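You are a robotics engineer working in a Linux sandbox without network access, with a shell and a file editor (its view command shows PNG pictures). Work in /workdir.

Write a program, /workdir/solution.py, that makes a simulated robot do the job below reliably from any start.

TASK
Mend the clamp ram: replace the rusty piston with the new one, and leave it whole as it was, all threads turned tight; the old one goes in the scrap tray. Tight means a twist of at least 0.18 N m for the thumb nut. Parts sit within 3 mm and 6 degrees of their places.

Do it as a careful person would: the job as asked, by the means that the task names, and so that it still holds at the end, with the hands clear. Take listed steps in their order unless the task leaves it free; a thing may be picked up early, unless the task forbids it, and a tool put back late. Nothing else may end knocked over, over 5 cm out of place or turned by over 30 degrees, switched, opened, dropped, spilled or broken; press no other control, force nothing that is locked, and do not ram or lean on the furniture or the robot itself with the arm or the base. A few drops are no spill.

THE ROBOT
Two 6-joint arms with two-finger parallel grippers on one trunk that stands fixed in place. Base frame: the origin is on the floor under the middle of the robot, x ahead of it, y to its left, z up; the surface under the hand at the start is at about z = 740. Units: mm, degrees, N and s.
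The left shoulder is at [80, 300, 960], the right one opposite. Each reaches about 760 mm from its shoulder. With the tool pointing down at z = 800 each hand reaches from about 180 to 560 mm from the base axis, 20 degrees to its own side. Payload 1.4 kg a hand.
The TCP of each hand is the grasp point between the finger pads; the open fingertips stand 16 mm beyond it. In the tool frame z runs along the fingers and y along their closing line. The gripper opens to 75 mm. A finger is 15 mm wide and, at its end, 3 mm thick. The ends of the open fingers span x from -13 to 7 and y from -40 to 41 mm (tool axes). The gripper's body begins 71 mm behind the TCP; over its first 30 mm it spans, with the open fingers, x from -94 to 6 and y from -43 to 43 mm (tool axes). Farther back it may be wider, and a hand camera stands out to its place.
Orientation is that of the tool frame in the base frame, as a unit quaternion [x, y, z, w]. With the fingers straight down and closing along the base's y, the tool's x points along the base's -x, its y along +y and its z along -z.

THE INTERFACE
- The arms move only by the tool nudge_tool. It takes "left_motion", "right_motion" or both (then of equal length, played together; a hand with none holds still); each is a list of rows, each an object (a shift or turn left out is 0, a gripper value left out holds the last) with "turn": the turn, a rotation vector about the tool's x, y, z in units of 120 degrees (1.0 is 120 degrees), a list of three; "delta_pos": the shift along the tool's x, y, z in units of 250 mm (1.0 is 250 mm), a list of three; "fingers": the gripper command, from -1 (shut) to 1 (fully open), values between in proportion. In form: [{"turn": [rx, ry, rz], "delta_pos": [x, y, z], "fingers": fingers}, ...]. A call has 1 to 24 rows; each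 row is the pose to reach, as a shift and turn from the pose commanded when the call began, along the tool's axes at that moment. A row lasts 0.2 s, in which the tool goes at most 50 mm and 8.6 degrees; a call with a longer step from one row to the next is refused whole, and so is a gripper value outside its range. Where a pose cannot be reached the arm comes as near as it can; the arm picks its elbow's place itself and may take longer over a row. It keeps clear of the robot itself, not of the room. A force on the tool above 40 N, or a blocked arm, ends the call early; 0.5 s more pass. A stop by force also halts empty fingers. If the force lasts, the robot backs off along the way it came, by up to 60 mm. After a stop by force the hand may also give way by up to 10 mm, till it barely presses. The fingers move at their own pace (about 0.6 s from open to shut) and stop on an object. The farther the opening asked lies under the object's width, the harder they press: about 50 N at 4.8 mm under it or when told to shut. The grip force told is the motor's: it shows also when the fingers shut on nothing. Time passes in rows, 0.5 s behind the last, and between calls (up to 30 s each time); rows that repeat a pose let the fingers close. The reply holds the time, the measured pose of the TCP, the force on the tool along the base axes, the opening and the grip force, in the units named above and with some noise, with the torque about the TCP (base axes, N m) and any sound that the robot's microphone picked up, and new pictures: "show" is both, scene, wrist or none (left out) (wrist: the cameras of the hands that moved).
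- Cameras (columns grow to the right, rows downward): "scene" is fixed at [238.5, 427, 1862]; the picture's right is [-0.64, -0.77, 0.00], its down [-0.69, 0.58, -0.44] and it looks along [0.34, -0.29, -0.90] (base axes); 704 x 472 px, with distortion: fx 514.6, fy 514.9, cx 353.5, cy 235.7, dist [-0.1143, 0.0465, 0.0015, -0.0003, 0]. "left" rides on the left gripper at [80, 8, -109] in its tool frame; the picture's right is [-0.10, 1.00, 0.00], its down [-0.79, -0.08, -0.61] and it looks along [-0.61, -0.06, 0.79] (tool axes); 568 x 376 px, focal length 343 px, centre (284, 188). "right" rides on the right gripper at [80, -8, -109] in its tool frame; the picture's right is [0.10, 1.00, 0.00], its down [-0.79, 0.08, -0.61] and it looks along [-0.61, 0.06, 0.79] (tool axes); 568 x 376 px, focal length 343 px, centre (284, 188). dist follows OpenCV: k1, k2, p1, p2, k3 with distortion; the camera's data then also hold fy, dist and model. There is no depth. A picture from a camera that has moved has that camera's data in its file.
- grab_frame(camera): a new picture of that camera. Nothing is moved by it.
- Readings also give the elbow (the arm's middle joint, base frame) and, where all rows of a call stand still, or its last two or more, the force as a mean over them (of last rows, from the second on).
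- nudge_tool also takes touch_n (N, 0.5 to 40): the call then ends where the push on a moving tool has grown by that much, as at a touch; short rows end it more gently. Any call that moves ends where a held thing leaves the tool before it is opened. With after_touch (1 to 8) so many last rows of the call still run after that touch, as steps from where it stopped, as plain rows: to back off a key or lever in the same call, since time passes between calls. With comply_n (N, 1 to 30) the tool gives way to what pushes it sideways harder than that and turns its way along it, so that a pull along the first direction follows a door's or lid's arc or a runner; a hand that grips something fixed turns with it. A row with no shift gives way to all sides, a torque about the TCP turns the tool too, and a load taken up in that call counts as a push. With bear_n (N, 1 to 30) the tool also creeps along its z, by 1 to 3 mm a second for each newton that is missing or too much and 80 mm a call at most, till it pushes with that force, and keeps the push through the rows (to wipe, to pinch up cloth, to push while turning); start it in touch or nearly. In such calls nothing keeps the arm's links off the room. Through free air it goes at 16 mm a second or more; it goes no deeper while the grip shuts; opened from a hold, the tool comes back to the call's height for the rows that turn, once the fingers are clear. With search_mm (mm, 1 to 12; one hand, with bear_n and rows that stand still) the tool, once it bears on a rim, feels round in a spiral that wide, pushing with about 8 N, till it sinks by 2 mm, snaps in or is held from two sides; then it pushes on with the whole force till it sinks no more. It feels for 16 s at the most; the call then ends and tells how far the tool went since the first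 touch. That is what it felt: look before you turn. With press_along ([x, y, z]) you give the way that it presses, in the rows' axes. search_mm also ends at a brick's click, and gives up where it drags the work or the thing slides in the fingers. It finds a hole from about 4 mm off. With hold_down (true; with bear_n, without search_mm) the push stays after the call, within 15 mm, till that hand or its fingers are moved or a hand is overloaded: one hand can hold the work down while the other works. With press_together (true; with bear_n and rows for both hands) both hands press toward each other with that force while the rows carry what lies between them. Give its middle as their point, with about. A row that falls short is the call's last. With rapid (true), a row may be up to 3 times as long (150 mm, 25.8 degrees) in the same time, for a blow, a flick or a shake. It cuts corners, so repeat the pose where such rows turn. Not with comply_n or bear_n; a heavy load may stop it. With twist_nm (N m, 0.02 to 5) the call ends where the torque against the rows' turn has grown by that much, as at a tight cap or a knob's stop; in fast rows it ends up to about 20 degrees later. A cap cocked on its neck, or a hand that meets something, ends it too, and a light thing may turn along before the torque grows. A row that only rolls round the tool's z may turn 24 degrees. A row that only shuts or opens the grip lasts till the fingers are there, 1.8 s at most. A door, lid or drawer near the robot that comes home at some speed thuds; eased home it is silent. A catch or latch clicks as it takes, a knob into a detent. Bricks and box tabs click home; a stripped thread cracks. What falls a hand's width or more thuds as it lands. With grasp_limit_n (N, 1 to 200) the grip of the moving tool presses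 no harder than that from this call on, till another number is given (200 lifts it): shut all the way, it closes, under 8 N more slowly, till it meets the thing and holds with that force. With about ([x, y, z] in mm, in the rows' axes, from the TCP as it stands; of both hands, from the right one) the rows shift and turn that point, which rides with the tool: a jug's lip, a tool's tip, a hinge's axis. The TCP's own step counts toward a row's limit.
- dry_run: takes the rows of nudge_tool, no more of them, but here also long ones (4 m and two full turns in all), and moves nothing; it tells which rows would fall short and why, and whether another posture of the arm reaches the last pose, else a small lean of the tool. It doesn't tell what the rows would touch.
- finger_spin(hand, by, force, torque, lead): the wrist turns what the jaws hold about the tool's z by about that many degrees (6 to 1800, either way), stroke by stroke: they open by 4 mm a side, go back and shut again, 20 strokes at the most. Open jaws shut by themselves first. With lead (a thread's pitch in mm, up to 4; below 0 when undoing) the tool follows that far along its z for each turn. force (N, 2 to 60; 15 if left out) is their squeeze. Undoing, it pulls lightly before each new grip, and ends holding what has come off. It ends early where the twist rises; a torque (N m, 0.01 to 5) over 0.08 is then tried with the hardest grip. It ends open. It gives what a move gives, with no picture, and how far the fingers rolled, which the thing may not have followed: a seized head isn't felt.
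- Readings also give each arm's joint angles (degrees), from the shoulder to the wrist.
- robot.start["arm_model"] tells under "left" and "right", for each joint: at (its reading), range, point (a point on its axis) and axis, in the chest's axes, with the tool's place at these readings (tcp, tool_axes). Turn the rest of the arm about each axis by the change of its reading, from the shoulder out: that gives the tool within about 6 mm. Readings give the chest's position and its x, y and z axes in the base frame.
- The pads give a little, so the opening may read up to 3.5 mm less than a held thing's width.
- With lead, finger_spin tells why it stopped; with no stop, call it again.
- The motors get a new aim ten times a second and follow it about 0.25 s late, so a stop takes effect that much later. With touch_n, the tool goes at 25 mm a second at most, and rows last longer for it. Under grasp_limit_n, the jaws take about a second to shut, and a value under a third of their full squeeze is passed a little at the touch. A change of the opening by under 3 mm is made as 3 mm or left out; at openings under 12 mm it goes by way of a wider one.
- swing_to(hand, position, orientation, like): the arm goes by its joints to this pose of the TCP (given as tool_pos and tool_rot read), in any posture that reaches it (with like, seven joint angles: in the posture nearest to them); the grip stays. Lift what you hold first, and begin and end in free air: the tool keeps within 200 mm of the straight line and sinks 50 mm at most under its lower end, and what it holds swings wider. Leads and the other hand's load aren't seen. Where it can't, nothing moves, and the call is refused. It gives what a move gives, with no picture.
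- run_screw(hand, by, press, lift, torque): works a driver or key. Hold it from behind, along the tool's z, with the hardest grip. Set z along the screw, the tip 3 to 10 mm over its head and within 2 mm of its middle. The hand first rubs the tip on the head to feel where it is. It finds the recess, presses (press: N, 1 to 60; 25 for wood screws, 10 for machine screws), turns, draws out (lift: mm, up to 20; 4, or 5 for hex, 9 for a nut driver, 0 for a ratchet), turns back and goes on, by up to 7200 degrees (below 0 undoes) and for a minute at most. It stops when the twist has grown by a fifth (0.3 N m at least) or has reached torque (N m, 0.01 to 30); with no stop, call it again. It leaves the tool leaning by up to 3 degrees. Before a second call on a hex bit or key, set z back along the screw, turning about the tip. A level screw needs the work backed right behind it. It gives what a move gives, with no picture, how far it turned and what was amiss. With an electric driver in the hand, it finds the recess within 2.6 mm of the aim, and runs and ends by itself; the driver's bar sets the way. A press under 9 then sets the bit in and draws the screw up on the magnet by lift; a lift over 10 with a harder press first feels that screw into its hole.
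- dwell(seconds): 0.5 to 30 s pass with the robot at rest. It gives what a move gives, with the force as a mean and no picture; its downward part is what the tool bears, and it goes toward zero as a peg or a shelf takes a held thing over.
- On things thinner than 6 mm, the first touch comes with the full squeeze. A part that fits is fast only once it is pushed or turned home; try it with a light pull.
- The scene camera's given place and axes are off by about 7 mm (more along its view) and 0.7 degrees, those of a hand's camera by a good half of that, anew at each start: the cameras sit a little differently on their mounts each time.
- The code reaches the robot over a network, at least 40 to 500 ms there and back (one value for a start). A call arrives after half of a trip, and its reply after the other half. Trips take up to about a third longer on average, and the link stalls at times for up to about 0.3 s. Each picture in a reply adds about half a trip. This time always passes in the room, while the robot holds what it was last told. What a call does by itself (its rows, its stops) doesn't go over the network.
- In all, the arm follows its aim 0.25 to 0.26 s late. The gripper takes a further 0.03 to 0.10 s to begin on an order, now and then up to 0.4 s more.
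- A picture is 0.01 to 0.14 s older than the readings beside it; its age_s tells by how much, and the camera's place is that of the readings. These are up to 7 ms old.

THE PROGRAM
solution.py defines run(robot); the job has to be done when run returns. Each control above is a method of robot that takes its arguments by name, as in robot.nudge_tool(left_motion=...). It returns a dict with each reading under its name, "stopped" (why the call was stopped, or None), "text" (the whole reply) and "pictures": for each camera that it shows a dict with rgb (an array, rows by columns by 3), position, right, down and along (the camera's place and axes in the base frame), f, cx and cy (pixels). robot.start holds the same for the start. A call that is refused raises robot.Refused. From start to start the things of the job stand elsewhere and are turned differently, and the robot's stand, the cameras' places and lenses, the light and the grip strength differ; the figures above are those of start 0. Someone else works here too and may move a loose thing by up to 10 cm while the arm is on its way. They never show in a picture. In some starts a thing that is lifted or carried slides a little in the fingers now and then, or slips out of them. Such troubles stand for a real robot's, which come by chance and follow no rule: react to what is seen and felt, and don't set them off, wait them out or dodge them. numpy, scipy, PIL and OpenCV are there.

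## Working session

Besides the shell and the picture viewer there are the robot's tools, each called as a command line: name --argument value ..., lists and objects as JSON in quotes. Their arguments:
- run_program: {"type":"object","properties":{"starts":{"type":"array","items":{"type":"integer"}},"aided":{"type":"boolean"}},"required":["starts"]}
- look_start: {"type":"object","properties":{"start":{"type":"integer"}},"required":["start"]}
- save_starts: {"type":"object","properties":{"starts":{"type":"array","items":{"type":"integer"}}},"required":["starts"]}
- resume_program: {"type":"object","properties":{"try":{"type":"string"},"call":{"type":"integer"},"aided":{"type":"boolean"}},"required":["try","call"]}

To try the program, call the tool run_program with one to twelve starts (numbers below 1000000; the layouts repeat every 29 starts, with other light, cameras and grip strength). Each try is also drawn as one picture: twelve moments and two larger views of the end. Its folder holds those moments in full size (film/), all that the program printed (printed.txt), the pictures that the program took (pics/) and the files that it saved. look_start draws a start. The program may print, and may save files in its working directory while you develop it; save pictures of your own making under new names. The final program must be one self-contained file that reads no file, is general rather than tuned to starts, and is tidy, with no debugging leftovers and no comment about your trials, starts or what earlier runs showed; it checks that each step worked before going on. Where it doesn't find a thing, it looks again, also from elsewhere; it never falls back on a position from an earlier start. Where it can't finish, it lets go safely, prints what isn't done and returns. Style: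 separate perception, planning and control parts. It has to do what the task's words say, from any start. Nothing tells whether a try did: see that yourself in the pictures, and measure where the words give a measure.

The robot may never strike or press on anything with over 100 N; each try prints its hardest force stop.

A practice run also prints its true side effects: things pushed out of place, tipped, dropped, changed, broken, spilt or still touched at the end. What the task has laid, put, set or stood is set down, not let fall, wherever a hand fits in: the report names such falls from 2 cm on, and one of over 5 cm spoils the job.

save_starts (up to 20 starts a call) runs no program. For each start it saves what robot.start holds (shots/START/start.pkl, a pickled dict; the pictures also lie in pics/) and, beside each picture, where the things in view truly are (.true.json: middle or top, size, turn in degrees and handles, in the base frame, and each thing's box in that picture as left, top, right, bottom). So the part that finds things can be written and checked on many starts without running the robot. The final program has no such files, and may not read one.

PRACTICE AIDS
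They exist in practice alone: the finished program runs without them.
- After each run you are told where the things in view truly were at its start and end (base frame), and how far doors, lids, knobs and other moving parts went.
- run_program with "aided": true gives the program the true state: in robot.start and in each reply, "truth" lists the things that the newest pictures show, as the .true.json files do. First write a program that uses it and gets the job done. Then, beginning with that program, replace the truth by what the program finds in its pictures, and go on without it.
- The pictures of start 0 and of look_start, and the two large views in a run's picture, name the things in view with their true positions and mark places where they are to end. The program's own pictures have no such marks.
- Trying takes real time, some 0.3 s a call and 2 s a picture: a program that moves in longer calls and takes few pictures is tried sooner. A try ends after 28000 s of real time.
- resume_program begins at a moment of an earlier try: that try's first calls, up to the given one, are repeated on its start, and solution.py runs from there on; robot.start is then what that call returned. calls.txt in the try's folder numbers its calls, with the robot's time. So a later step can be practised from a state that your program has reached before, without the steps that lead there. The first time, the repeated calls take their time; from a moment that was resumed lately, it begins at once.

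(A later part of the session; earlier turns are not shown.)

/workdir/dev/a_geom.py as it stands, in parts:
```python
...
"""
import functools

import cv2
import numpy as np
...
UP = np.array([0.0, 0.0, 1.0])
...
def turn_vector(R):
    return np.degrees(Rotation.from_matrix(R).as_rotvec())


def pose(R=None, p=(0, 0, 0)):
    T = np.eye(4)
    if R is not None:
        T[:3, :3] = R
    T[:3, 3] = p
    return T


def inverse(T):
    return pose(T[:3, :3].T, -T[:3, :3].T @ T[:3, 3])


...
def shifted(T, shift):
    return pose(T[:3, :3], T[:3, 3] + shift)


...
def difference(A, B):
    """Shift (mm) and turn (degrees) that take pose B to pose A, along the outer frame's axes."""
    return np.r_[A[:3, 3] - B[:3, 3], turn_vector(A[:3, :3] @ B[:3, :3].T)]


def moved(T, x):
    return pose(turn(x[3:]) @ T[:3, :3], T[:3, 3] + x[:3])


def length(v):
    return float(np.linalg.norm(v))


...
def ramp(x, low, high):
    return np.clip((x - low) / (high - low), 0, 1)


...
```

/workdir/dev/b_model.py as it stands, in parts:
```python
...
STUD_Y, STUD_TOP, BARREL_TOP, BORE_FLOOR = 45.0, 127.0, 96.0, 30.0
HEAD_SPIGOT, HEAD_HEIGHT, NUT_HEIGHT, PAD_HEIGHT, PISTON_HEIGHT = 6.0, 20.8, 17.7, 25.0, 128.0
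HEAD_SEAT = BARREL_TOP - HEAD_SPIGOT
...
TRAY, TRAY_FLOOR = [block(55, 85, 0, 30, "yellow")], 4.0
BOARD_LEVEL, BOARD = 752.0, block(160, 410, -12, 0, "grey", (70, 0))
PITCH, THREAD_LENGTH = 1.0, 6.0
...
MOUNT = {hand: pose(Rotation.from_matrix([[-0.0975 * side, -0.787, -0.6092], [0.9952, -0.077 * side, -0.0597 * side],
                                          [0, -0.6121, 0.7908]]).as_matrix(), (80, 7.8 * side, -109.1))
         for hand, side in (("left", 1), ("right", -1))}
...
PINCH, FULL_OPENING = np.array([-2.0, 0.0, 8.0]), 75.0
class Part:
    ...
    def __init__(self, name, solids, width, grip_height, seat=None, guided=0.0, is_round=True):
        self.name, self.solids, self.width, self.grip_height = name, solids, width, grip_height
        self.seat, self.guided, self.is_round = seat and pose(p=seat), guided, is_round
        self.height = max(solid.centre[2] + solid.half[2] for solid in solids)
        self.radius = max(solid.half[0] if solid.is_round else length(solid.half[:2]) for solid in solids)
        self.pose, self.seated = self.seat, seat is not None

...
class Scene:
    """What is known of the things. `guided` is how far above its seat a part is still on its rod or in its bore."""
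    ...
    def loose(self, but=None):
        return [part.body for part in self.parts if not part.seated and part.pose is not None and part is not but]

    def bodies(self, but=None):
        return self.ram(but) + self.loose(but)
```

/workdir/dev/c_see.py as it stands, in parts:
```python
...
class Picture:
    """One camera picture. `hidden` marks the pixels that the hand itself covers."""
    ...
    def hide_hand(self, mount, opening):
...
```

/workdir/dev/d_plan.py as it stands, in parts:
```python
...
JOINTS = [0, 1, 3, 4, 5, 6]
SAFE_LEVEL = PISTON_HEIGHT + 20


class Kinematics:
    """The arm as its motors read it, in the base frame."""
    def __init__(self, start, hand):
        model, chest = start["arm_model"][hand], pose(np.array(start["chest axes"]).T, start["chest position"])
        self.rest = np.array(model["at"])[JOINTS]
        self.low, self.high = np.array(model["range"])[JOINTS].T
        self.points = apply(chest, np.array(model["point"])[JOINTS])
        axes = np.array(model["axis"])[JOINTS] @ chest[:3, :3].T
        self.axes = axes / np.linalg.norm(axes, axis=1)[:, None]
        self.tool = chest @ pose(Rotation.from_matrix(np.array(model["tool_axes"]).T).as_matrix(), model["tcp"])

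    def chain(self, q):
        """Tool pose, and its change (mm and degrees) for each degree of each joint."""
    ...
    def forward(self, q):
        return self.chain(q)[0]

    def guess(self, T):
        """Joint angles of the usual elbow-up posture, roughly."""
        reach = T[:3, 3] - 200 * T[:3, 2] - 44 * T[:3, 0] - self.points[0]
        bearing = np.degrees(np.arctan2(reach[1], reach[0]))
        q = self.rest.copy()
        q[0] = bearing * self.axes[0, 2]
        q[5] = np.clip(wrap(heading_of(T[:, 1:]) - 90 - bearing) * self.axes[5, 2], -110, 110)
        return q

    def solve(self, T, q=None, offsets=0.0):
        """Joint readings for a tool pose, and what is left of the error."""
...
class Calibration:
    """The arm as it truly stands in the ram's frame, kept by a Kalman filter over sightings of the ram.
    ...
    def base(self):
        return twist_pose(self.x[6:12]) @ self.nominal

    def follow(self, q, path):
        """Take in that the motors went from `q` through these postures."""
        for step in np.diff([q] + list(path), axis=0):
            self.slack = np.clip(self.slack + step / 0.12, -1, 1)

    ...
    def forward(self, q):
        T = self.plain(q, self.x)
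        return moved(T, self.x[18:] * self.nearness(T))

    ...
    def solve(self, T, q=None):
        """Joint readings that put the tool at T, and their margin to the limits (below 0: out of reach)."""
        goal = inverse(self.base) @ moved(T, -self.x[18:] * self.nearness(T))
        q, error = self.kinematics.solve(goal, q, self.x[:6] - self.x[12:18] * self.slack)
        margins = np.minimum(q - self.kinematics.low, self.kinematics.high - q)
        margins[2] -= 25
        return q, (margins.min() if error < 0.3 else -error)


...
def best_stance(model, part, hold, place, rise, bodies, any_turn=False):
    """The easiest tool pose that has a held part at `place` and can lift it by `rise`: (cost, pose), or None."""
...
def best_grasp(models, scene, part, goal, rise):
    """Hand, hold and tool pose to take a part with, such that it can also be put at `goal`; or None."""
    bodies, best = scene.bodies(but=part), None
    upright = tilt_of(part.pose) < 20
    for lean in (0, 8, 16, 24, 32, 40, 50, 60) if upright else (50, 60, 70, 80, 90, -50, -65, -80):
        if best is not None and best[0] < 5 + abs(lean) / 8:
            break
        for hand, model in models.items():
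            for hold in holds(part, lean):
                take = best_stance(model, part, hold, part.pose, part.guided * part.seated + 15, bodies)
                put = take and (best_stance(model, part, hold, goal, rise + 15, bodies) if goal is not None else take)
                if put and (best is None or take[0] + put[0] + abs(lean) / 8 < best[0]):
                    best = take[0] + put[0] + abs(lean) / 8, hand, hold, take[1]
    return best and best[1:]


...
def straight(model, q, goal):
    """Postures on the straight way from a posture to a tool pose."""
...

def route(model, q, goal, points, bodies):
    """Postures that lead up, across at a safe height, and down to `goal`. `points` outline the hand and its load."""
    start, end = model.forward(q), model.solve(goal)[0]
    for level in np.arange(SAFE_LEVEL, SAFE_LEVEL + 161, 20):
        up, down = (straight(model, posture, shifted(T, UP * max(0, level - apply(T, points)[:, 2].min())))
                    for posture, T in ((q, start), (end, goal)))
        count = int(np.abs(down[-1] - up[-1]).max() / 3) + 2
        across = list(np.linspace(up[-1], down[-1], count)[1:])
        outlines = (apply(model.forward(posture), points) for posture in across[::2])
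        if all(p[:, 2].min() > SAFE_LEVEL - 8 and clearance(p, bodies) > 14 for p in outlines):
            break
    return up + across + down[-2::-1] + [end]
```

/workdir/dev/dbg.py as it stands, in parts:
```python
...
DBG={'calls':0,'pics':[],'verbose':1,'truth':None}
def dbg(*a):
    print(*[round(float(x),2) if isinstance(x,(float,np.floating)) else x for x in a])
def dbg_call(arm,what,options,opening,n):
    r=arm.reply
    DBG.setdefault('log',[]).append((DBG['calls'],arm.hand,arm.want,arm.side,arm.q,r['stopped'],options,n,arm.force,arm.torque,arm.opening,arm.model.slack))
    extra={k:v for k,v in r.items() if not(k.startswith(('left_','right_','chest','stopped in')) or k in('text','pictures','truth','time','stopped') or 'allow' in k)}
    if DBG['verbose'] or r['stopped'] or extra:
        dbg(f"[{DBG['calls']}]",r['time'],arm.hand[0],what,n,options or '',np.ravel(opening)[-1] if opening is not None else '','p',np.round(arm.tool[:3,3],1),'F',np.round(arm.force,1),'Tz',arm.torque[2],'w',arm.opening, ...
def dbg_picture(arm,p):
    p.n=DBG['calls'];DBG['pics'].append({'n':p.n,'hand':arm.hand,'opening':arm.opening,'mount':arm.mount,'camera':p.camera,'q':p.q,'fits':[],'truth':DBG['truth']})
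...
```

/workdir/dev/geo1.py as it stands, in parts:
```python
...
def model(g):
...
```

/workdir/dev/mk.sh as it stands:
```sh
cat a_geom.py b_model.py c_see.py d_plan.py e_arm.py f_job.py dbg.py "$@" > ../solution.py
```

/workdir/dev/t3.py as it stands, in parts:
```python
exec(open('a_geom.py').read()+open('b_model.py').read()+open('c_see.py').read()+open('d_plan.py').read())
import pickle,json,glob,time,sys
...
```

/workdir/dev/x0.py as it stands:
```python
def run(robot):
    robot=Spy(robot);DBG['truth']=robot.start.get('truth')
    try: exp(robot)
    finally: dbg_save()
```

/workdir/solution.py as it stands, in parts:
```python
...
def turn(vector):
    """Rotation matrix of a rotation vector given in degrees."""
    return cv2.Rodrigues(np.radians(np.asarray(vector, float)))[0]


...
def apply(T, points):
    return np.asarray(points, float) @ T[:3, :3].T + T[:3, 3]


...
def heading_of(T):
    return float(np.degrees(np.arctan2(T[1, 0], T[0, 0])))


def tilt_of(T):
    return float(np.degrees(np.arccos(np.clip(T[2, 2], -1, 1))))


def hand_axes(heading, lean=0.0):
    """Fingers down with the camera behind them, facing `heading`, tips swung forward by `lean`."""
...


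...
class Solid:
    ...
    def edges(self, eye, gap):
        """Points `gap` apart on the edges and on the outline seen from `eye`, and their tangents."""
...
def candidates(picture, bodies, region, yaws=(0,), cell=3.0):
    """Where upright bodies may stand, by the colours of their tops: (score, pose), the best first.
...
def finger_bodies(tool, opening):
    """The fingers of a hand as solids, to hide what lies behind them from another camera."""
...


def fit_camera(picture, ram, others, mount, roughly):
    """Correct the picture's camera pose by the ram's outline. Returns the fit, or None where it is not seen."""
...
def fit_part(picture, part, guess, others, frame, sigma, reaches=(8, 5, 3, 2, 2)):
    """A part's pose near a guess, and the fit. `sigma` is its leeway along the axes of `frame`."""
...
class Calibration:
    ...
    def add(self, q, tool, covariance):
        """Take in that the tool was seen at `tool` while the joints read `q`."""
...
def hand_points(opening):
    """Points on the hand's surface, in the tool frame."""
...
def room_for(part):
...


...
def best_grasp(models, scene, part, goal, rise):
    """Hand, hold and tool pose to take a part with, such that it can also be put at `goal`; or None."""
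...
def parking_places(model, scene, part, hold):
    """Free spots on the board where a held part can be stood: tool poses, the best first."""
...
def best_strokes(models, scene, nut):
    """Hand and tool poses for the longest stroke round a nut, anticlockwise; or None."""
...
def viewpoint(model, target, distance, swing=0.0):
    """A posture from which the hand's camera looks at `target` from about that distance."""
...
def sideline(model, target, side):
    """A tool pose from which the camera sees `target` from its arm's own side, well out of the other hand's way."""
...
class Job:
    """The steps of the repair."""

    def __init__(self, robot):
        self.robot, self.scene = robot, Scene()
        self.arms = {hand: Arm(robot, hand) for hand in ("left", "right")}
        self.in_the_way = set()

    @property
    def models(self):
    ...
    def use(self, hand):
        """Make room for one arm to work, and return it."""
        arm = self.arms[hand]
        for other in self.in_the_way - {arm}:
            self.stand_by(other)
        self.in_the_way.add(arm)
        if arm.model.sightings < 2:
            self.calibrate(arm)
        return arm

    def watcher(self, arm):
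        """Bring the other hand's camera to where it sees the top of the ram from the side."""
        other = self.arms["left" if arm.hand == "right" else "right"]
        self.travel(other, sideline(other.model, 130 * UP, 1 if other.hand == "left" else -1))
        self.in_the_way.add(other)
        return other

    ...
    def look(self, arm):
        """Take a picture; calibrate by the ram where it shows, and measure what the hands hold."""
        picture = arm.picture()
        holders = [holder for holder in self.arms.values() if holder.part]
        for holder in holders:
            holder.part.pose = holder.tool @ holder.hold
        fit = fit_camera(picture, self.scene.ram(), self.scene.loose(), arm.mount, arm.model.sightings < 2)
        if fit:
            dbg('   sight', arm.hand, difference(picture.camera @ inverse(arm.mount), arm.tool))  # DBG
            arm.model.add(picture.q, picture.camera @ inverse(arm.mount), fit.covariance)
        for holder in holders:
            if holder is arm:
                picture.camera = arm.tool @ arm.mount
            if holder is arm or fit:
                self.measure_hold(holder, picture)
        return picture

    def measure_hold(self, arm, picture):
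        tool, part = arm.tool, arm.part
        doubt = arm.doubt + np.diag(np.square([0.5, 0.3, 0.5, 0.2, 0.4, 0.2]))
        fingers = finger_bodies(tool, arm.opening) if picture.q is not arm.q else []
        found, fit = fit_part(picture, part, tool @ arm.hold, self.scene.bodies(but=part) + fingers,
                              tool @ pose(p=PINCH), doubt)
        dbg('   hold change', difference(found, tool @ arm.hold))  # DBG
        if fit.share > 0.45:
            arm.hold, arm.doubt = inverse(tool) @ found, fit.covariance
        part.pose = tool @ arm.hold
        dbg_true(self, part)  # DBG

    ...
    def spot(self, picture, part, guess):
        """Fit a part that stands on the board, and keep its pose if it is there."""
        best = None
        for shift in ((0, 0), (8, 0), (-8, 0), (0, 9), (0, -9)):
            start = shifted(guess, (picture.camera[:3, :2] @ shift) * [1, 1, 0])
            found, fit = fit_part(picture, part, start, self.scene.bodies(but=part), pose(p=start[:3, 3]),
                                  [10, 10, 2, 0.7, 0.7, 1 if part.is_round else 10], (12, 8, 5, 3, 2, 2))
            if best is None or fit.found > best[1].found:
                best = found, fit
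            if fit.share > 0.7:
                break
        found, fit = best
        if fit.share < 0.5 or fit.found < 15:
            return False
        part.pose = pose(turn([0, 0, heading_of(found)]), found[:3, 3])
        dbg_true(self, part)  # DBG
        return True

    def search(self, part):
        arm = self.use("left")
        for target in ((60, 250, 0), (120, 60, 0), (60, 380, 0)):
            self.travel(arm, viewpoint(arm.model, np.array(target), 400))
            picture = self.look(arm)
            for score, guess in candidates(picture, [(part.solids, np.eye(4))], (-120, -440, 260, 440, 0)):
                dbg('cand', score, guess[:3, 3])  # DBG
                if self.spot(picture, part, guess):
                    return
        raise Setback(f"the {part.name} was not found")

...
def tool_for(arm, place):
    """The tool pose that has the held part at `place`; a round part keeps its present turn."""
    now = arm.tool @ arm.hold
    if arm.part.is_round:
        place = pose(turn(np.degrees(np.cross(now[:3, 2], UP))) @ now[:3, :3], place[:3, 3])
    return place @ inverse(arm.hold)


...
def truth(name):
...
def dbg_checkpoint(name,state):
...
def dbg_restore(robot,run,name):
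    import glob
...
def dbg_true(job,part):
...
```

```bash
cd /workdir/dev; cp e_arm.py old_e_arm.py; cp f_job.py old_f_job.py; cat > e_arm.py <<'EOF'
# ======================================================================================================
# Control
# ======================================================================================================


class Setback(Exception):
    """A step did not work; the job looks again and goes on from what it finds."""


class Arm:
    """One arm, moved in the ram's frame.

    The joints are soft and have friction. So the posture commanded (`aim`) leads the one wanted (`want`) by DRAG,
    to the `side` on which each joint last moved, and a part is pressed by wanting it beyond what it touches.
    """

    DRAG = np.array([0.2, 0.5, 0.25, 0.25, 0.25, 0.2])

    def __init__(self, robot, hand):
        self.robot, self.hand = robot, hand
        self.kinematics = Kinematics(robot.start, hand)
        self.model = Calibration(self.kinematics, pose(p=-BOARD_LEVEL * UP))
        self.mount, self.part, self.hold, self.doubt = MOUNT[hand], None, None, None
        self.take(robot.start)
        self.aim, self.want, self.side = self.q, self.q, np.zeros(6)

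    def take(self, reply):
        """Keep the readings of a reply."""
        name, self.reply = self.hand + "_", reply
        read = pose(Rotation.from_quat(reply[name + "tool_rot"]).as_matrix(), reply[name + "tool_pos"])
        self.q = self.kinematics.refine(np.array(reply[name + "joint angles"])[JOINTS], read)
        self.opening, self.squeeze = reply[name + "grip_width"], reply[name + "grip_force"]
        self.force = self.model.base[:3, :3] @ reply[name + "contact_force"]
        self.torque = self.model.base[:3, :3] @ reply[name + "torque"]

    @property
    def tool(self):
        return self.model.forward(self.q)

    @property
    def load(self):
        """Where the held part is."""
        return self.tool @ self.hold

    @property
    def lag(self):
        """How far the tool is from where it is wanted."""
        return difference(self.tool, self.model.forward(self.want))

    def play(self, postures, opening=None, free=True, **options):
        """Run through joint postures, a row each. Returns whether a stop that was asked for ended it.

        What is left over after a `free` move is put down to sag, and the next move starts from where the arm is.
        """
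        for first in range(0, len(postures), 24):
            start, rows, before = inverse(self.kinematics.forward(self.aim)), [], self.q
            for q in postures[first:first + 24]:
                self.side = self.side + (np.sign(q - self.want) - self.side) * ramp(np.abs(q - self.want), 0.01, 0.1)
                self.want, self.aim = q, q + self.DRAG * self.side
                step = start @ self.kinematics.forward(self.aim)
                rows.append({"turn": (turn_vector(step[:3, :3]) / 120).tolist(),
                             "delta_pos": (step[:3, 3] / 250).tolist()})
                if opening is not None:
                    rows[-1]["fingers"] = float(np.clip(2 * opening / FULL_OPENING - 1, -1, 1))
            self.take(self.robot.nudge_tool(**{self.hand + "_motion": rows}, **options))
            stop = self.reply["stopped"] or next((key for key in self.reply if "out of reach" in key), None)
            played = [] if stop else np.array(postures[first:first + 24])[:-1] + self.q - self.want
            self.model.follow(before, list(played) + [self.q])
            dbg_call(self, 'nudge', options, opening, len(rows))  # DBG
            if stop:
                self.aim, self.want, self.side = self.q, self.q, np.zeros(6)
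            if self.part and self.opening < 4:
                raise Setback(f"the {self.part.name} slipped out of the fingers")
            if stop and "twist_nm" not in options:
                raise Setback(f"the {self.hand} arm was stopped: {stop}")
            if stop:
                return True
        if free:
            self.accept()
        return False

    def accept(self):
        """Take the present posture as the one that was meant."""
        self.side = np.clip(self.side + np.clip((self.want - self.q) / 2, -0.1, 0.1) / self.DRAG, -1.5, 1.5)
        self.want, self.aim = self.q, self.q + self.DRAG * self.side

    def relax(self):
        """Have the next move take back the push on what the tool touches."""
        self.want = self.q

    def spaced(self, path, pace, sweep=6.0):
        """Postures along a path of postures, at most `pace` mm and `sweep` degrees a row, easing in and out."""
        path = np.array([self.want] + list(path))
        poses = [self.kinematics.forward(q) for q in path]
        steps = [difference(b, a) for a, b in zip(poses, poses[1:])]
        cost = np.array([max(length(s[:3]) / pace, length(s[3:]) / sweep, np.abs(d).max() / (sweep + 1), 1e-3)
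                         for s, d in zip(steps, np.diff(path, axis=0))])
        marks = np.r_[0, np.cumsum(cost)]
        count = int(np.ceil(marks[-1])) + (2 if marks[-1] > 1.5 else 0)
        speeds = np.minimum(1, np.minimum(np.arange(1, count + 1), np.arange(count, 0, -1)) / 3)
        at = np.cumsum(speeds) / speeds.sum() * marks[-1]
        return list(np.array([np.interp(at, marks, joint) for joint in path.T]).T)

    def go(self, goal, opening=None, pace=20, free=True):
        """Move the tool straight to a pose."""
        self.play(self.spaced(straight(self.model, self.want, goal), pace), opening, free)

    def rise(self, height, pace=10, free=True):
        self.go(shifted(self.model.forward(self.want), height * UP), pace=pace, free=free)

    def grip(self, opening):
        self.play([self.want] * 2, opening, free=False)

    def settle(self, goal, point, slack, tries=6):
        """Work the joints through their friction till the tool's `point` is where `goal` has it.

        `slack` is what may be left sideways, in height, in tilt and in heading.
        """
        at, weight, pushed = pose(p=point), 1 / np.array(slack)[[0, 0, 1, 2, 2, 3]], np.zeros(3)
        for attempt in range(tries + 1):
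            miss = difference(goal @ at, self.tool @ at)
            dbg('      settle', miss)  # DBG
            pushed += miss[:3] * (attempt > 0)
            miss *= weight
            if max(length(miss[:2]), abs(miss[2]), length(miss[3:5]), abs(miss[5])) < 1:
                return True
            if attempt == tries or length(pushed) > 18:
                return False
            J = np.array([difference(self.model.forward(q) @ at, self.tool @ at) for q in self.q + np.eye(6)]).T
            self.play(self.spaced([self.want + gentlest_step(J * weight[:, None], miss)], 10))

    def picture(self):
        picture = Picture(self.robot.grab_frame(camera=self.hand)["pictures"][self.hand])
        self.q = picture.q = self.kinematics.solve(picture.told_pose @ inverse(MOUNT[self.hand]), self.q)[0]
        picture.hide_hand(self.mount, self.opening)
        picture.camera = self.tool @ self.mount
        dbg_picture(self, picture)  # DBG
        return picture


EOF
python3 - <<'EOF'
s=open('d_plan.py').read()
s=s.replace('''    def guess(self, T):
''','''    def refine(self, q, T):
        """The joint angles that agree best with rounded readings of them and of the tool's pose."""
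        now, J = self.chain(q)
        return q + np.linalg.solve(J.T @ J + np.eye(6), J.T @ difference(T, now))

    def guess(self, T):
''')
s=s.replace('''        self.low, self.high = np.array(model["range"])[JOINTS].T
''','''        self.low, self.high = np.array(model["range"])[JOINTS].T
        self.low[2] += 25
''')
s=s.replace('''        margins = np.minimum(q - self.kinematics.low, self.kinematics.high - q)
        margins[2] -= 25
        return q, (margins.min() if error < 0.3 else -error)
''','''        margin = np.minimum(q - self.kinematics.low, self.kinematics.high - q).min()
        return q, (margin if error < 0.3 else -error)
''')
s=s.replace('''def route(''','''def gentlest_step(J, miss):
    """A joint step that takes up a small miss with few joints, since each joint that moves does so with a jerk."""
    options = []
    for used in itertools.product((0, 1), repeat=6):
        A = J * used
        step = np.linalg.solve(A.T @ A + 0.02 * np.eye(6), A.T @ miss)
        options.append((length(miss - A @ step) ** 2 + length(A * JERK) ** 2 if any(used) else np.inf, step))
    return min(options, key=lambda option: option[0])[1]


def wiggle(model, q, goal, centre, radius, swing):
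    """Postures that carry a held part once round a small circle and swing it about its upright, back to `goal`."""
    path = []
    for t in np.linspace(0, 1, 13)[1:]:
        size, angle = min(1, 6 * t, 8 * (1 - t)), 2 * np.pi * 1.25 * t + 5 * radius
        x = size * np.array([radius * np.cos(angle), radius * np.sin(angle), 0, 0, 0, swing * np.sin(4 * np.pi * t)])
        q = model.solve(moved(pose(p=centre), x) @ pose(p=-centre) @ goal, q)[0]
        path.append(q)
    return path


def route(''')
s=s.replace('''SAFE_LEVEL = PISTON_HEIGHT + 20
''','''JERK = np.array([0.07, 0.1, 0.17, 0.17, 0.15, 0.15])
SAFE_LEVEL = PISTON_HEIGHT + 20
''')
s=s.replace("take = best_stance(model, part, hold, part.pose, part.guided * part.seated + 15, bodies)","take = best_stance(model, part, hold, part.pose, max(part.guided * part.seated + 20, 50), bodies)")
open('d_plan.py','w').write(s)
s=open('a_geom.py').read()
s=s.replace("import functools\n","import functools\nimport itertools\n")
open('a_geom.py','w').write(s)
EOF
python3 -c "
import pickle
st=pickle.load(open('../shots/0/start.pkl','rb'));print(st['arm_model']['left']['range'])"; python3 t3.py 0 17 9 1
```

```text
[[-148.0, 173.0], [-88.0, 118.0], [0.0, 0.0], [2.0, 175.0], [-88.0, 88.0], [2.0, 178.0], [-118.0, 118.0]]
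start 0 [485. 110. 752.] new [128.  17.]
   rubber pad left h-30 l16 park [-50. 150.] h-0 l16 0.7
   strokes left h-130 l16 h90 l16 220 1.2   left thumb nut left h90 l0 park [-50. 230.] h-0 l0 0.8
   strokes left h-120 l16 h70 l16 190 1.4   right thumb nut left h-75 l16 park [ 10. 190.] h-0 l16 1.9
   ram head left h-90 l24 park [-50. 350.] h30 l24 0.2
   old ('right', 'h45 l40') 2.0   new ('left', 'h-45 l32') 1.4
start 17 [485. 160. 752.] new [149. 295.]
   rubber pad left h-15 l16 park [-50. 150.] h-0 l16 0.6
   strokes left h-120 l16 h-260 l16 220 1.1   left thumb nut left h90 l0 park [-50. 230.] h15 l0 0.5
   strokes left h-130 l16 h80 l16 210 1.2   right thumb nut left h-135 l0 park [ 10. 190.] h-0 l0 1.3
   ram head left h90 l0 park [-50. 350.] h30 l0 0.2
   old ('left', 'h-15 l50') 2.0   new ('left', 'h15 l40') 1.8
start 9 [485. 160. 752.] new [149. 206.]
   rubber pad left h-15 l16 park [-50. 150.] h-0 l16 0.6
   strokes left h-120 l16 h-260 l16 220 1.1   left thumb nut left h90 l0 park [-50. 230.] h15 l0 0.5
   strokes left h-130 l16 h80 l16 210 1.2   right thumb nut left h-135 l0 park [ 10. 190.] h-0 l0 1.3
   ram head left h90 l0 park [-50. 350.] h30 l0 0.2
   old ('left', 'h-15 l50') 2.0   new ('left', 'h-0 l32') 1.4
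start 1 [335. 110. 752.] new [ -4. 137.]
   rubber pad left h-30 l0 park [ 90. 130.] h-60 l0 0.2
   strokes left h-140 l16 h80 l16 220 1.2   left thumb nut left h60 l0 park [ 30. 210.] h-0 l0 0.7
   strokes left h-150 l16 h70 l16 220 0.7   right thumb nut left h-60 l0 park [ -50. -150.] h-60 l0 0.2
   ram head left h-90 l0 park [-30. 310.] h30 l0 0.1
   old ('right', 'h60 l24') 1.2   new ('left', 'h-15 l0') 0.2
```

```bash
cd /workdir/dev; cat > f_job.py <<'EOF'
class Job:
    """The steps of the repair."""

    def __init__(self, robot):
        self.robot, self.scene = robot, Scene()
        self.arms = {hand: Arm(robot, hand) for hand in ("left", "right")}
        self.in_the_way = set()

    @property
    def models(self):
        return {hand: arm.model for hand, arm in self.arms.items()}

    # ---- getting about ----

    def travel(self, arm, goal, opening=None):
        points = hand_points(round(max(arm.opening, opening or 0)))
        if arm.part:
            points = np.vstack([points] + [apply(arm.hold, solid.edges(UP, 8)[0]) for solid in arm.part.solids])
        path = route(arm.model, arm.want, goal, points, self.scene.bodies(but=arm.part))
        arm.play(arm.spaced(path, 25 if arm.part else 35), opening)

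    def stand_by(self, arm):
        side = 1 if arm.hand == "left" else -1
        self.travel(arm, arm.model.base @ pose(hand_axes(15 * side, 10), (310, 370 * side, 1010)))
        self.in_the_way.discard(arm)

    def use(self, hand):
        """Make room for one arm to work, and return it."""
        arm = self.arms[hand]
        for other in self.in_the_way - {arm}:
            self.stand_by(other)
        self.in_the_way.add(arm)
        if arm.model.sightings < 2:
            self.calibrate(arm)
        return arm

    def watcher(self, arm):
        """Bring the other hand's camera to where it sees the top of the ram from the side."""
        other = self.arms["left" if arm.hand == "right" else "right"]
        self.travel(other, sideline(other.model, 130 * UP, 1 if other.hand == "left" else -1))
        self.in_the_way.add(other)
        return other

    # ---- looking ----

    def look(self, arm):
        """Take a picture; calibrate by the ram where it shows, and measure what the hands hold."""
        picture = arm.picture()
        holders = [holder for holder in self.arms.values() if holder.part]
        for holder in holders:
            holder.part.pose = holder.load
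        fit = fit_camera(picture, self.scene.ram(), self.scene.loose(), arm.mount, arm.model.sightings < 2)
        if fit:
            dbg('   sight', arm.hand, difference(picture.camera @ inverse(arm.mount), arm.tool))  # DBG
            arm.model.add(picture.q, picture.camera @ inverse(arm.mount), fit.covariance)
        for holder in holders:
            if holder is arm:
                picture.camera = arm.tool @ arm.mount
            if holder is arm or fit:
                self.measure_hold(holder, picture)
        return picture

    def measure_hold(self, arm, picture):
        tool, part = arm.tool, arm.part
        doubt = arm.doubt + np.diag(np.square([0.5, 0.3, 0.5, 0.2, 0.4, 0.2]))
        fingers = finger_bodies(tool, arm.opening) if picture.q is not arm.q else []
        found, fit = fit_part(picture, part, arm.load, self.scene.bodies(but=part) + fingers,
                              tool @ pose(p=PINCH), doubt)
        dbg('   hold change', difference(found, arm.load))  # DBG
        if fit.share > 0.45:
            arm.hold, arm.doubt = inverse(tool) @ found, fit.covariance
        part.pose = arm.load
        dbg_true(self, part)  # DBG

    def find_ram(self):
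        picture = Picture(self.robot.grab_frame(camera="scene")["pictures"]["scene"])
        picture.camera = picture.told_pose
        region, yaws = (100, -600, 900, 700, BOARD_LEVEL), range(-90, 90, 10)
        ram = candidates(picture, self.scene.ram(), region, yaws, 4)[0][1]
        for arm in self.arms.values():
            arm.model = Calibration(arm.kinematics, inverse(ram))
        trays = candidates(picture, [(TRAY, np.eye(4))], region, yaws, 4)
        self.scene.tray.pose = inverse(ram) @ trays[0][1] if trays else None
        dbg('ram', ram[:3, 3], heading_of(ram), 'tray', trays and self.scene.tray.pose[:3, 3])  # DBG

    def calibrate(self, arm):
        for swing, distance in ((0, 340), (35, 300), (-35, 300)):
            self.travel(arm, viewpoint(arm.model, 80 * UP, distance, swing))
            self.look(arm)

    def spot(self, picture, part, guess):
        """Fit a part that stands on the board, and keep its pose if it is there."""
        best = None
        for shift in ((0, 0), (8, 0), (-8, 0), (0, 9), (0, -9)):
            start = shifted(guess, (picture.camera[:3, :2] @ shift) * [1, 1, 0])
            found, fit = fit_part(picture, part, start, self.scene.bodies(but=part), pose(p=start[:3, 3]),
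                                  [10, 10, 2, 0.7, 0.7, 1 if part.is_round else 10], (12, 8, 5, 3, 2, 2))
            if best is None or fit.found > best[1].found:
                best = found, fit
            if fit.share > 0.7:
                break
        found, fit = best
        if fit.share < 0.5 or fit.found < 15:
            return False
        part.pose = pose(turn([0, 0, heading_of(found)]), found[:3, 3])
        dbg_true(self, part)  # DBG
        return True

    def search(self, part):
        arm = self.use("left")
        for target in ((60, 250, 0), (120, 60, 0), (60, 380, 0)):
            self.travel(arm, viewpoint(arm.model, np.array(target), 400))
            picture = self.look(arm)
            for score, guess in candidates(picture, [(part.solids, np.eye(4))], (-120, -440, 260, 440, 0)):
                dbg('cand', score, guess[:3, 3])  # DBG
                if self.spot(picture, part, guess):
                    return
        raise Setback(f"the {part.name} was not found")

    def level_of(self, picture, part):
        """How far above its seat a part on the ram is seen to be."""
        found, fit = fit_part(picture, part, part.pose, self.scene.bodies(but=part), part.pose, [1, 1, 3, 1, 1, 1])
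        dbg('   LEVEL', part.name, difference(found, part.seat))  # DBG
        dbg_true(self, part)  # DBG
        return found[2, 3] - part.seat[2, 3] if fit.share > 0.45 else None

    # ---- handling ----

    def jolt(self):
        for model in self.models.values():
            model.jolt()

    def reach_down(self, arm, goal):
        """Lower the open hand from straight above to `goal`."""
        arm.settle(pose(goal[:3, :3], np.r_[goal[:2, 3], arm.tool[2, 3]]), PINCH, (2.5, 8, 2, 3), 3)
        arm.go(goal, pace=8, free=False)
        if length(arm.lag[:3]) > 7:
            raise Setback("the fingers met something")
        arm.accept()

    def pick(self, part, goal=None, rise=0.0):
        plan = best_grasp(self.models, self.scene, part, goal, rise)
        arm = self.use(plan[0])
        hand, hold, tool = best_grasp({arm.hand: arm.model}, self.scene, part, goal, rise)
        place = tool @ hold
        dbg('PICK', part.name, hand, heading_of(tool[:, 1:]) - 90, 180 - tilt_of(tool))  # DBG

        def sighted():
            picture = self.look(arm)
            if not part.seated and not self.spot(picture, part, part.pose):
                raise Setback(f"the {part.name} is no longer where it was")
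            return pose(place[:3, :3] if part.is_round else part.pose[:3, :3], part.pose[:3, 3]) @ inverse(hold)

        if not part.seated:
            self.travel(arm, viewpoint(arm.model, apply(part.pose, part.height / 3 * UP), 260 + part.height / 2))
            tool = sighted()
        self.travel(arm, shifted(tool, (part.height - part.grip_height + 25) * UP), room_for(part))
        self.reach_down(arm, sighted())
        tool = sighted()
        arm.settle(tool, PINCH, (1.2, 1.5, 1, 1.5))
        arm.hold = inverse(arm.tool) @ tool @ hold
        arm.hold[1, 3] = hold[1, 3]
        arm.doubt = np.diag(np.square([2, 0.5, 2, 0.7, 1.5, 1]))
        arm.grip(0)
        self.jolt()
        if abs(arm.opening + 1 - part.width) > 3:
            raise Setback(f"the fingers missed the {part.name}")
        arm.rise(18, 5, free=False)
        dbg('   lift lag', arm.lag)  # DBG
        if arm.lag[2] < -13:
            raise Setback(f"the {part.name} does not come off")
        arm.part, guided, part.seated = part, part.guided * part.seated, False
        if guided:
            arm.rise(guided + 3, 7, free=False)
            dbg('   lift lag', arm.lag)  # DBG
        arm.accept()
        self.look(arm)
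        return arm

    def lower(self, arm, place, depth=10.0, pace=4):
        """Press the held part toward `depth` under `place`; returns how far above `place` it comes to rest."""
        arm.go(shifted(tool_for(arm, place), -depth * UP), pace=pace, free=False)
        dbg('   lower', difference(arm.load, place), 'lag', arm.lag)  # DBG
        return arm.load[2, 3] - place[2, 3]

    def release(self, arm):
        part, arm.part = arm.part, None
        part.pose = arm.load
        arm.relax()
        arm.grip(room_for(part))
        arm.rise(part.height - part.grip_height + 35)

    def set_down(self, arm, tool):
        part, place = arm.part, tool @ arm.hold
        self.travel(arm, shifted(tool, 30 * UP))
        self.look(arm)
        arm.settle(shifted(tool_for(arm, place), 18 * UP), arm.hold[:3, 3], (3, 4, 1.2, 3), 3)
        for depth in (10, 18, 26):
            if self.lower(arm, place, depth) + depth > 6:
                break
        self.release(arm)
        self.spot(self.look(arm), part, part.pose)

    def park(self, part):
        arm = self.pick(part)
        self.set_down(arm, next(parking_places(arm.model, self.scene, part, arm.hold)))

    def scrap(self):
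        place = shifted(self.scene.tray.pose, TRAY_FLOOR * UP)
        arm = self.pick(self.scene.old, place, 40)
        self.set_down(arm, best_stance(arm.model, arm.part, arm.hold, place, 40, self.scene.bodies(but=arm.part))[1])

    def bring(self, part):
        arm = self.pick(part, part.seat, part.guided)
        tool = best_stance(arm.model, part, arm.hold, part.seat, part.guided + 20, self.scene.bodies(but=part))[1]
        eyes = [arm, self.watcher(arm)]
        self.travel(arm, shifted(tool, (part.guided + 20) * UP))
        return arm, eyes

    def align(self, arm, eyes, level):
        """Hold the part still at that height over its seat."""
        for height, slack in ((level + 3, (2, 3, 1, 1)), (level, (0.8, 2, 0.7, 0.6))):
            for eye in eyes:
                self.look(eye)
            arm.settle(tool_for(arm, shifted(arm.part.seat, height * UP)), arm.hold[:3, 3], slack)

    def work_in(self, arm, level, depth, wanted, radii):
        """Press the held part to `depth` under `level`, and wiggle it till it has come under `wanted`."""
        part = arm.part
        self.lower(arm, shifted(part.seat, level * UP), depth)
        goal, centre = arm.model.forward(arm.want), arm.load[:3, 3]
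        for radius in radii:
            if arm.load[2, 3] - part.seat[2, 3] < wanted:
                break
            sideways, swing = (radius, 0) if part.is_round or level > STUD_TOP - HEAD_SEAT else (radius / 3, radius)
            arm.play(wiggle(arm.model, arm.want, goal, centre, sideways, swing), free=False)
            dbg('   wiggle', radius, difference(arm.load, part.seat))  # DBG
        return arm.load[2, 3] - part.seat[2, 3] < wanted

    def fit_in(self, part):
        arm, eyes = self.bring(part)
        dbg_checkpoint('over_' + part.name[:3], self)  # DBG
        self.insert(arm, eyes)

    def insert(self, arm, eyes):
        part = arm.part
        self.align(arm, eyes, part.guided + 6)
        rims = [part.guided] + [STUD_TOP - BARREL_TOP] * (part is self.scene.head)
        for rim in rims:
            if not self.work_in(arm, rim, 11, rim - 4.5, (1, 1.7, 2.4, 3.1, 3.8)):
                self.look(eyes[1])  # DBG
                raise Setback(f"the {part.name} did not find its way in")
            self.look(eyes[1])
        rest = THREAD_LENGTH * (part in self.scene.nuts)
        for depth in (10, 20, 35, 55):
            if self.work_in(arm, rest, depth, rest + 2, (1, 1.5)):
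                break
            self.look(eyes[1])
        else:
            raise Setback(f"the {part.name} does not go home")
        self.release(arm)
        self.jolt()
        part.pose, part.seated, part.thread = shifted(part.seat, rest * UP), True, 0.0
        self.level_of(self.look(eyes[1]), part)

    # ---- turning the nuts ----

    def reach_nut(self, nut, way):
        """Put open fingers round a nut; returns the arm and the tool poses of a stroke (`way` 1 undoes it)."""
        arm = self.use(best_strokes(self.models, self.scene, nut)[0])
        tools = best_strokes({arm.hand: arm.model}, self.scene, nut)[1][::way]
        start = shifted(tools[len(tools) // 2], (nut.pose[2, 3] - nut.seat[2, 3]) * UP)
        self.travel(arm, shifted(start, 30 * UP), nut.width + 14)
        self.look(arm)
        self.reach_down(arm, start)
        self.look(arm)
        arm.settle(start, PINCH, (1.2, 1.5, 1, 3))
        self.sweep(arm, tools[len(tools) // 2::-1], start[2, 3] - tools[0][2, 3], nut.width + 11)
        return arm, tools

    def sweep(self, arm, tools, height, opening, every=2, **options):
        """Open or shut the fingers, then turn the hand through the tool poses."""
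        q, path = arm.want, []
        for tool in tools:
            q = arm.model.solve(shifted(tool, height * UP), q)[0]
            path.append(q)
        rows = [path[0]] * 2 + path[every:-1:every] + [path[-1]] * (1 + (opening == 0))
        return arm.play(rows, opening, free=opening > 0, rapid=True, **options)

    def unscrew(self, nut):
        arm, tools = self.reach_nut(nut, 1)
        rise = PITCH * (len(tools) - 1) / 36
        while nut.thread > -0.5:
            height = THREAD_LENGTH - max(nut.thread - rise / 2, 0)
            self.sweep(arm, tools, height, 0)
            if abs(arm.opening + 1 - nut.width) > 3:
                raise Setback(f"the fingers missed the {nut.name}")
            nut.thread -= rise
            nut.pose = shifted(nut.seat, (THREAD_LENGTH - max(nut.thread, 0)) * UP)
            self.sweep(arm, tools[::-1], height, nut.width + 11)
        self.jolt()
        arm.rise(30)


def tool_for(arm, place):
    """The tool pose that has the held part at `place`; a round part keeps its present turn."""
    if arm.part.is_round:
        place = pose(turn(np.degrees(np.cross(arm.load[:3, 2], UP))) @ arm.load[:3, :3], place[:3, 3])
    return place @ inverse(arm.hold)


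EOF
sed -i 's/        self.pose, self.seated = self.seat, seat is not None/        self.pose, self.seated, self.thread = self.seat, seat is not None, THREAD_LENGTH/' b_model.py
cat > x4.py <<'EOF'
def screw_test(J,nut):
    arm,tools=J.reach_nut(nut,-1)
    rise = PITCH * (len(tools) - 1) / 36
    while nut.thread<8:
        height=max(THREAD_LENGTH-nut.thread-rise/2,0)-1.5
        h0=heading_of(arm.tool)
        st=J.sweep(arm,tools,height,0,every=2 if nut.thread<4.5 else 1,twist_nm=0.2)
        d=(h0-heading_of(arm.tool)+30)%360-30
        nut.thread+=d/360
        nut.pose=shifted(nut.seat,max(THREAD_LENGTH-nut.thread,0)*UP)
        dbg('turned',d,nut.thread,st,arm.torque,truth('thumb nut'))
        if st and nut.thread>4: break
        k=int(np.clip(round(d/10),0,len(tools)-1))
        J.sweep(arm,tools[k::-1],height,nut.width+11)
        J.level_of(J.look(arm),nut)
    dbg_checkpoint('snug',J)
    c=pose(p=nut.pose[:3,3]);T=arm.tool
    for a in range(2,40,3):
        arm.go(c@pose(turn([0,0,-a]))@inverse(c)@T,free=False)
        dbg('over',a,arm.lag,arm.torque,arm.want-arm.q)
        if a%6==2: J.look(arm);dbg(truth('thumb nut'))
def exp(robot):
    J=dbg_restore(robot,'014_start12','scrap');S=J.scene
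    for A in J.arms.values():
        A.aim=A.want;A.kinematics.low[2]+=25
    J.fit_in(S.new);dbg_checkpoint('new',J)
    J.fit_in(S.head);dbg_checkpoint('head2',J)
    J.fit_in(S.nuts[0]);dbg_checkpoint('nut2',J)
    screw_test(J,S.nuts[0])
EOF
sh mk.sh x0.py x4.py; python3 -c "import ast;ast.parse(open('../solution.py').read())"
```

```text
(no output)
```

resume_program --try "014_start12" --call 175 --aided true

```text
start 12: the program ran to its end; ended at 607 s after 144 calls; force stops 0; side effects: ram nut1 is still touched; picture: runs/016_start12/film.png
truly, at the start (base frame, mm): new piston middle [537.0, 231.0, 816.0], turned 134.0 degrees; ram head middle [385.0, 110.0, 852.0], turned -90.0 degrees; rubber pad middle [385.0, 110.0, 908.0], turned -90.0 degrees; thumb nut middle [385.0, 155.0, 871.0], turned -90.0 degrees; thumb nut middle [385.0, 65.0, 871.0], turned -90.0 degrees; ram scrap top [435.0, -190.0, 756.0], turned -90.0 degrees; scrap tray middle [435.0, -190.0, 767.0], turned -90.0 degrees; ram barrel middle [385.0, 110.0, 815.0], turned -90.0 degrees; ram kit board middle [455.0, 110.0, 752.0], turned -90.0 degrees; ram leaflet middle [746.0, 418.0, 873.0], turned -93.0 degrees
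truly, at the end (base frame, mm): new piston middle [384.0, 110.0, 846.0], turned 104.0 degrees; ram head middle [385.0, 110.0, 852.0], turned -90.0 degrees; rubber pad middle [376.0, 260.0, 764.0], turned -60.0 degrees; thumb nut middle [385.0, 155.0, 873.0], turned 159.0 degrees; thumb nut middle [338.0, 320.0, 760.0], turned -49.0 degrees; rusty piston middle [432.0, -188.0, 820.0], turned -120.0 degrees; ram scrap top [435.0, -190.0, 756.0], turned -90.0 degrees; ram barrel middle [385.0, 110.0, 815.0], turned -90.0 degrees; ram kit board middle [455.0, 110.0, 752.0], turned -90.0 degrees; scrap tray middle [435.0, -190.0, 767.0], turned -90.0 degrees; ram leaflet middle [746.0, 418.0, 873.0], turned -93.0 degrees
3] [-0.13 -0.26  0.07] [-0.05 -0.57  0.89 -1.04 -0.01 -0.9 ]
[307]   fit ram 0.62 163 [0.14 0.17 0.21 0.07 0.1  0.13]
   sight left [ 0.26  0.49 -0.28 -0.09  0.2  -0.2 ]
[(array([385., 155., 873.]), -177.0, 0), (array([338., 320., 760.]), -49.0, 0)]
[308] 599.5 l nudge 1   p [ -1.2  41.7 131.1] F [1.9 0.  0. ] Tz 0.04 w 24.2 56.9  
over 17 [ 0.74 -0.24  0.22  0.18  0.42  0.61] [-0.2  -0.2   0.04] [ 0.03 -0.59  0.86 -0.88 -0.   -0.6 ]
[309] 600.4 l nudge 1   p [ -1.3  42.  131.2] F [ 4.9 -2.1  0.5] Tz 0.09 w 24.2 57.2  
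over 20 [ 0.8  -0.16  0.27  0.11  0.35  0.35] [0.14 0.26 0.09] [ 0.06 -0.49  0.74 -0.69  0.03 -0.3 ]
[310]   fit ram 0.63 171 [0.12 0.1  0.17 0.08 0.1  0.13]
   sight left [ 0.16  0.11  0.13 -0.27  0.36 -0.23]
[(array([385., 155., 873.]), 177.0, 0), (array([338., 320., 760.]), -49.0, 0)]
[311] 601.6 l nudge 1   p [ -1.3  42.2 131.2] F [ 5.  -1.9  2. ] Tz 0.05 w 24.2 56.9  
over 23 [ 0.89 -0.14  0.34  0.16  0.26 -0.02] [0.17 0.31 0.05] [ 0.03 -0.42  0.65 -0.52 -0.03  0.06]
[312] 602.4 l nudge 1   p [ -1.4  42.3 131.2] F [ 4.6 -2.5  2.3] Tz 0.07 w 24.2 56.6  
over 26 [ 0.98 -0.    0.29  0.15  0.13 -0.03] [0.26 0.33 0.07] [ 0.03 -0.32  0.5  -0.34 -0.08  0.07]
[313]   fit ram 0.61 181 [0.11 0.07 0.14 0.07 0.1  0.11]
   sight left [-0.17 -0.09  0.2  -0.12  0.3  -0.25]
[(array([385., 155., 873.]), 171.0, 0), (array([338., 320., 760.]), -49.0, 0)]
[314] 603.7 l nudge 1   p [ -1.7  42.4 131.3] F [ 4.4 -2.2  0.3] Tz 0.04 w 24.2 56.7  
over 29 [ 0.84 -0.02  0.43  0.18  0.17  0.26] [0.11 0.2  0.04] [ 0.01 -0.34  0.57 -0.52 -0.12 -0.24]
[315] 604.5 l nudge 1   p [ -1.9  42.2 131.4] F [ 4.3 -2.7  1.4] Tz 0.05 w 24.2 56.9  
over 32 [ 0.88 -0.22  0.49  0.14  0.23  0.17] [-0.05  0.08  0.05] [ 0.02 -0.39  0.65 -0.57 -0.04 -0.15]
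[316]   fit ram 0.54 170 [0.12 0.06 0.13 0.08 0.11 0.11]
   sight left [ 0.03  0.08  0.03  0.02  0.19 -0.1 ]
[(array([385., 155., 873.]), 165.0, 0), (array([338., 320., 760.]), -49.0, 0)]
[317] 605.8 l nudge 1   p [ -2.   42.5 131.3] F [ 2.3 -2.   1.7] Tz 0.03 w 24.2 57.0  
over 35 [1.13 0.38 0.37 0.22 0.29 0.47] [-0.11  0.02  0.03] [ 0.1  -0.49  0.75 -0.71 -0.11 -0.36]
[318] 606.8 l nudge 1   p [ -1.8  43.2 131.3] F [ 2.8 -2.2  0.5] Tz 0.08 w 24.2 56.7  
over 38 [1.51 1.19 0.42 0.22 0.24 0.21] [0.02 0.03 0.08] [ 0.24 -0.41  0.66 -0.54 -0.09  0.05]
[319]   fit ram 0.57 170 [0.13 0.06 0.13 0.08 0.12 0.11]
   sight left [-0.29 -0.42  0.23  0.04  0.1  -0.07]
[(array([385., 155., 873.]), 159.0, 0), (array([338., 320., 760.]), -49.0, 0)]
```

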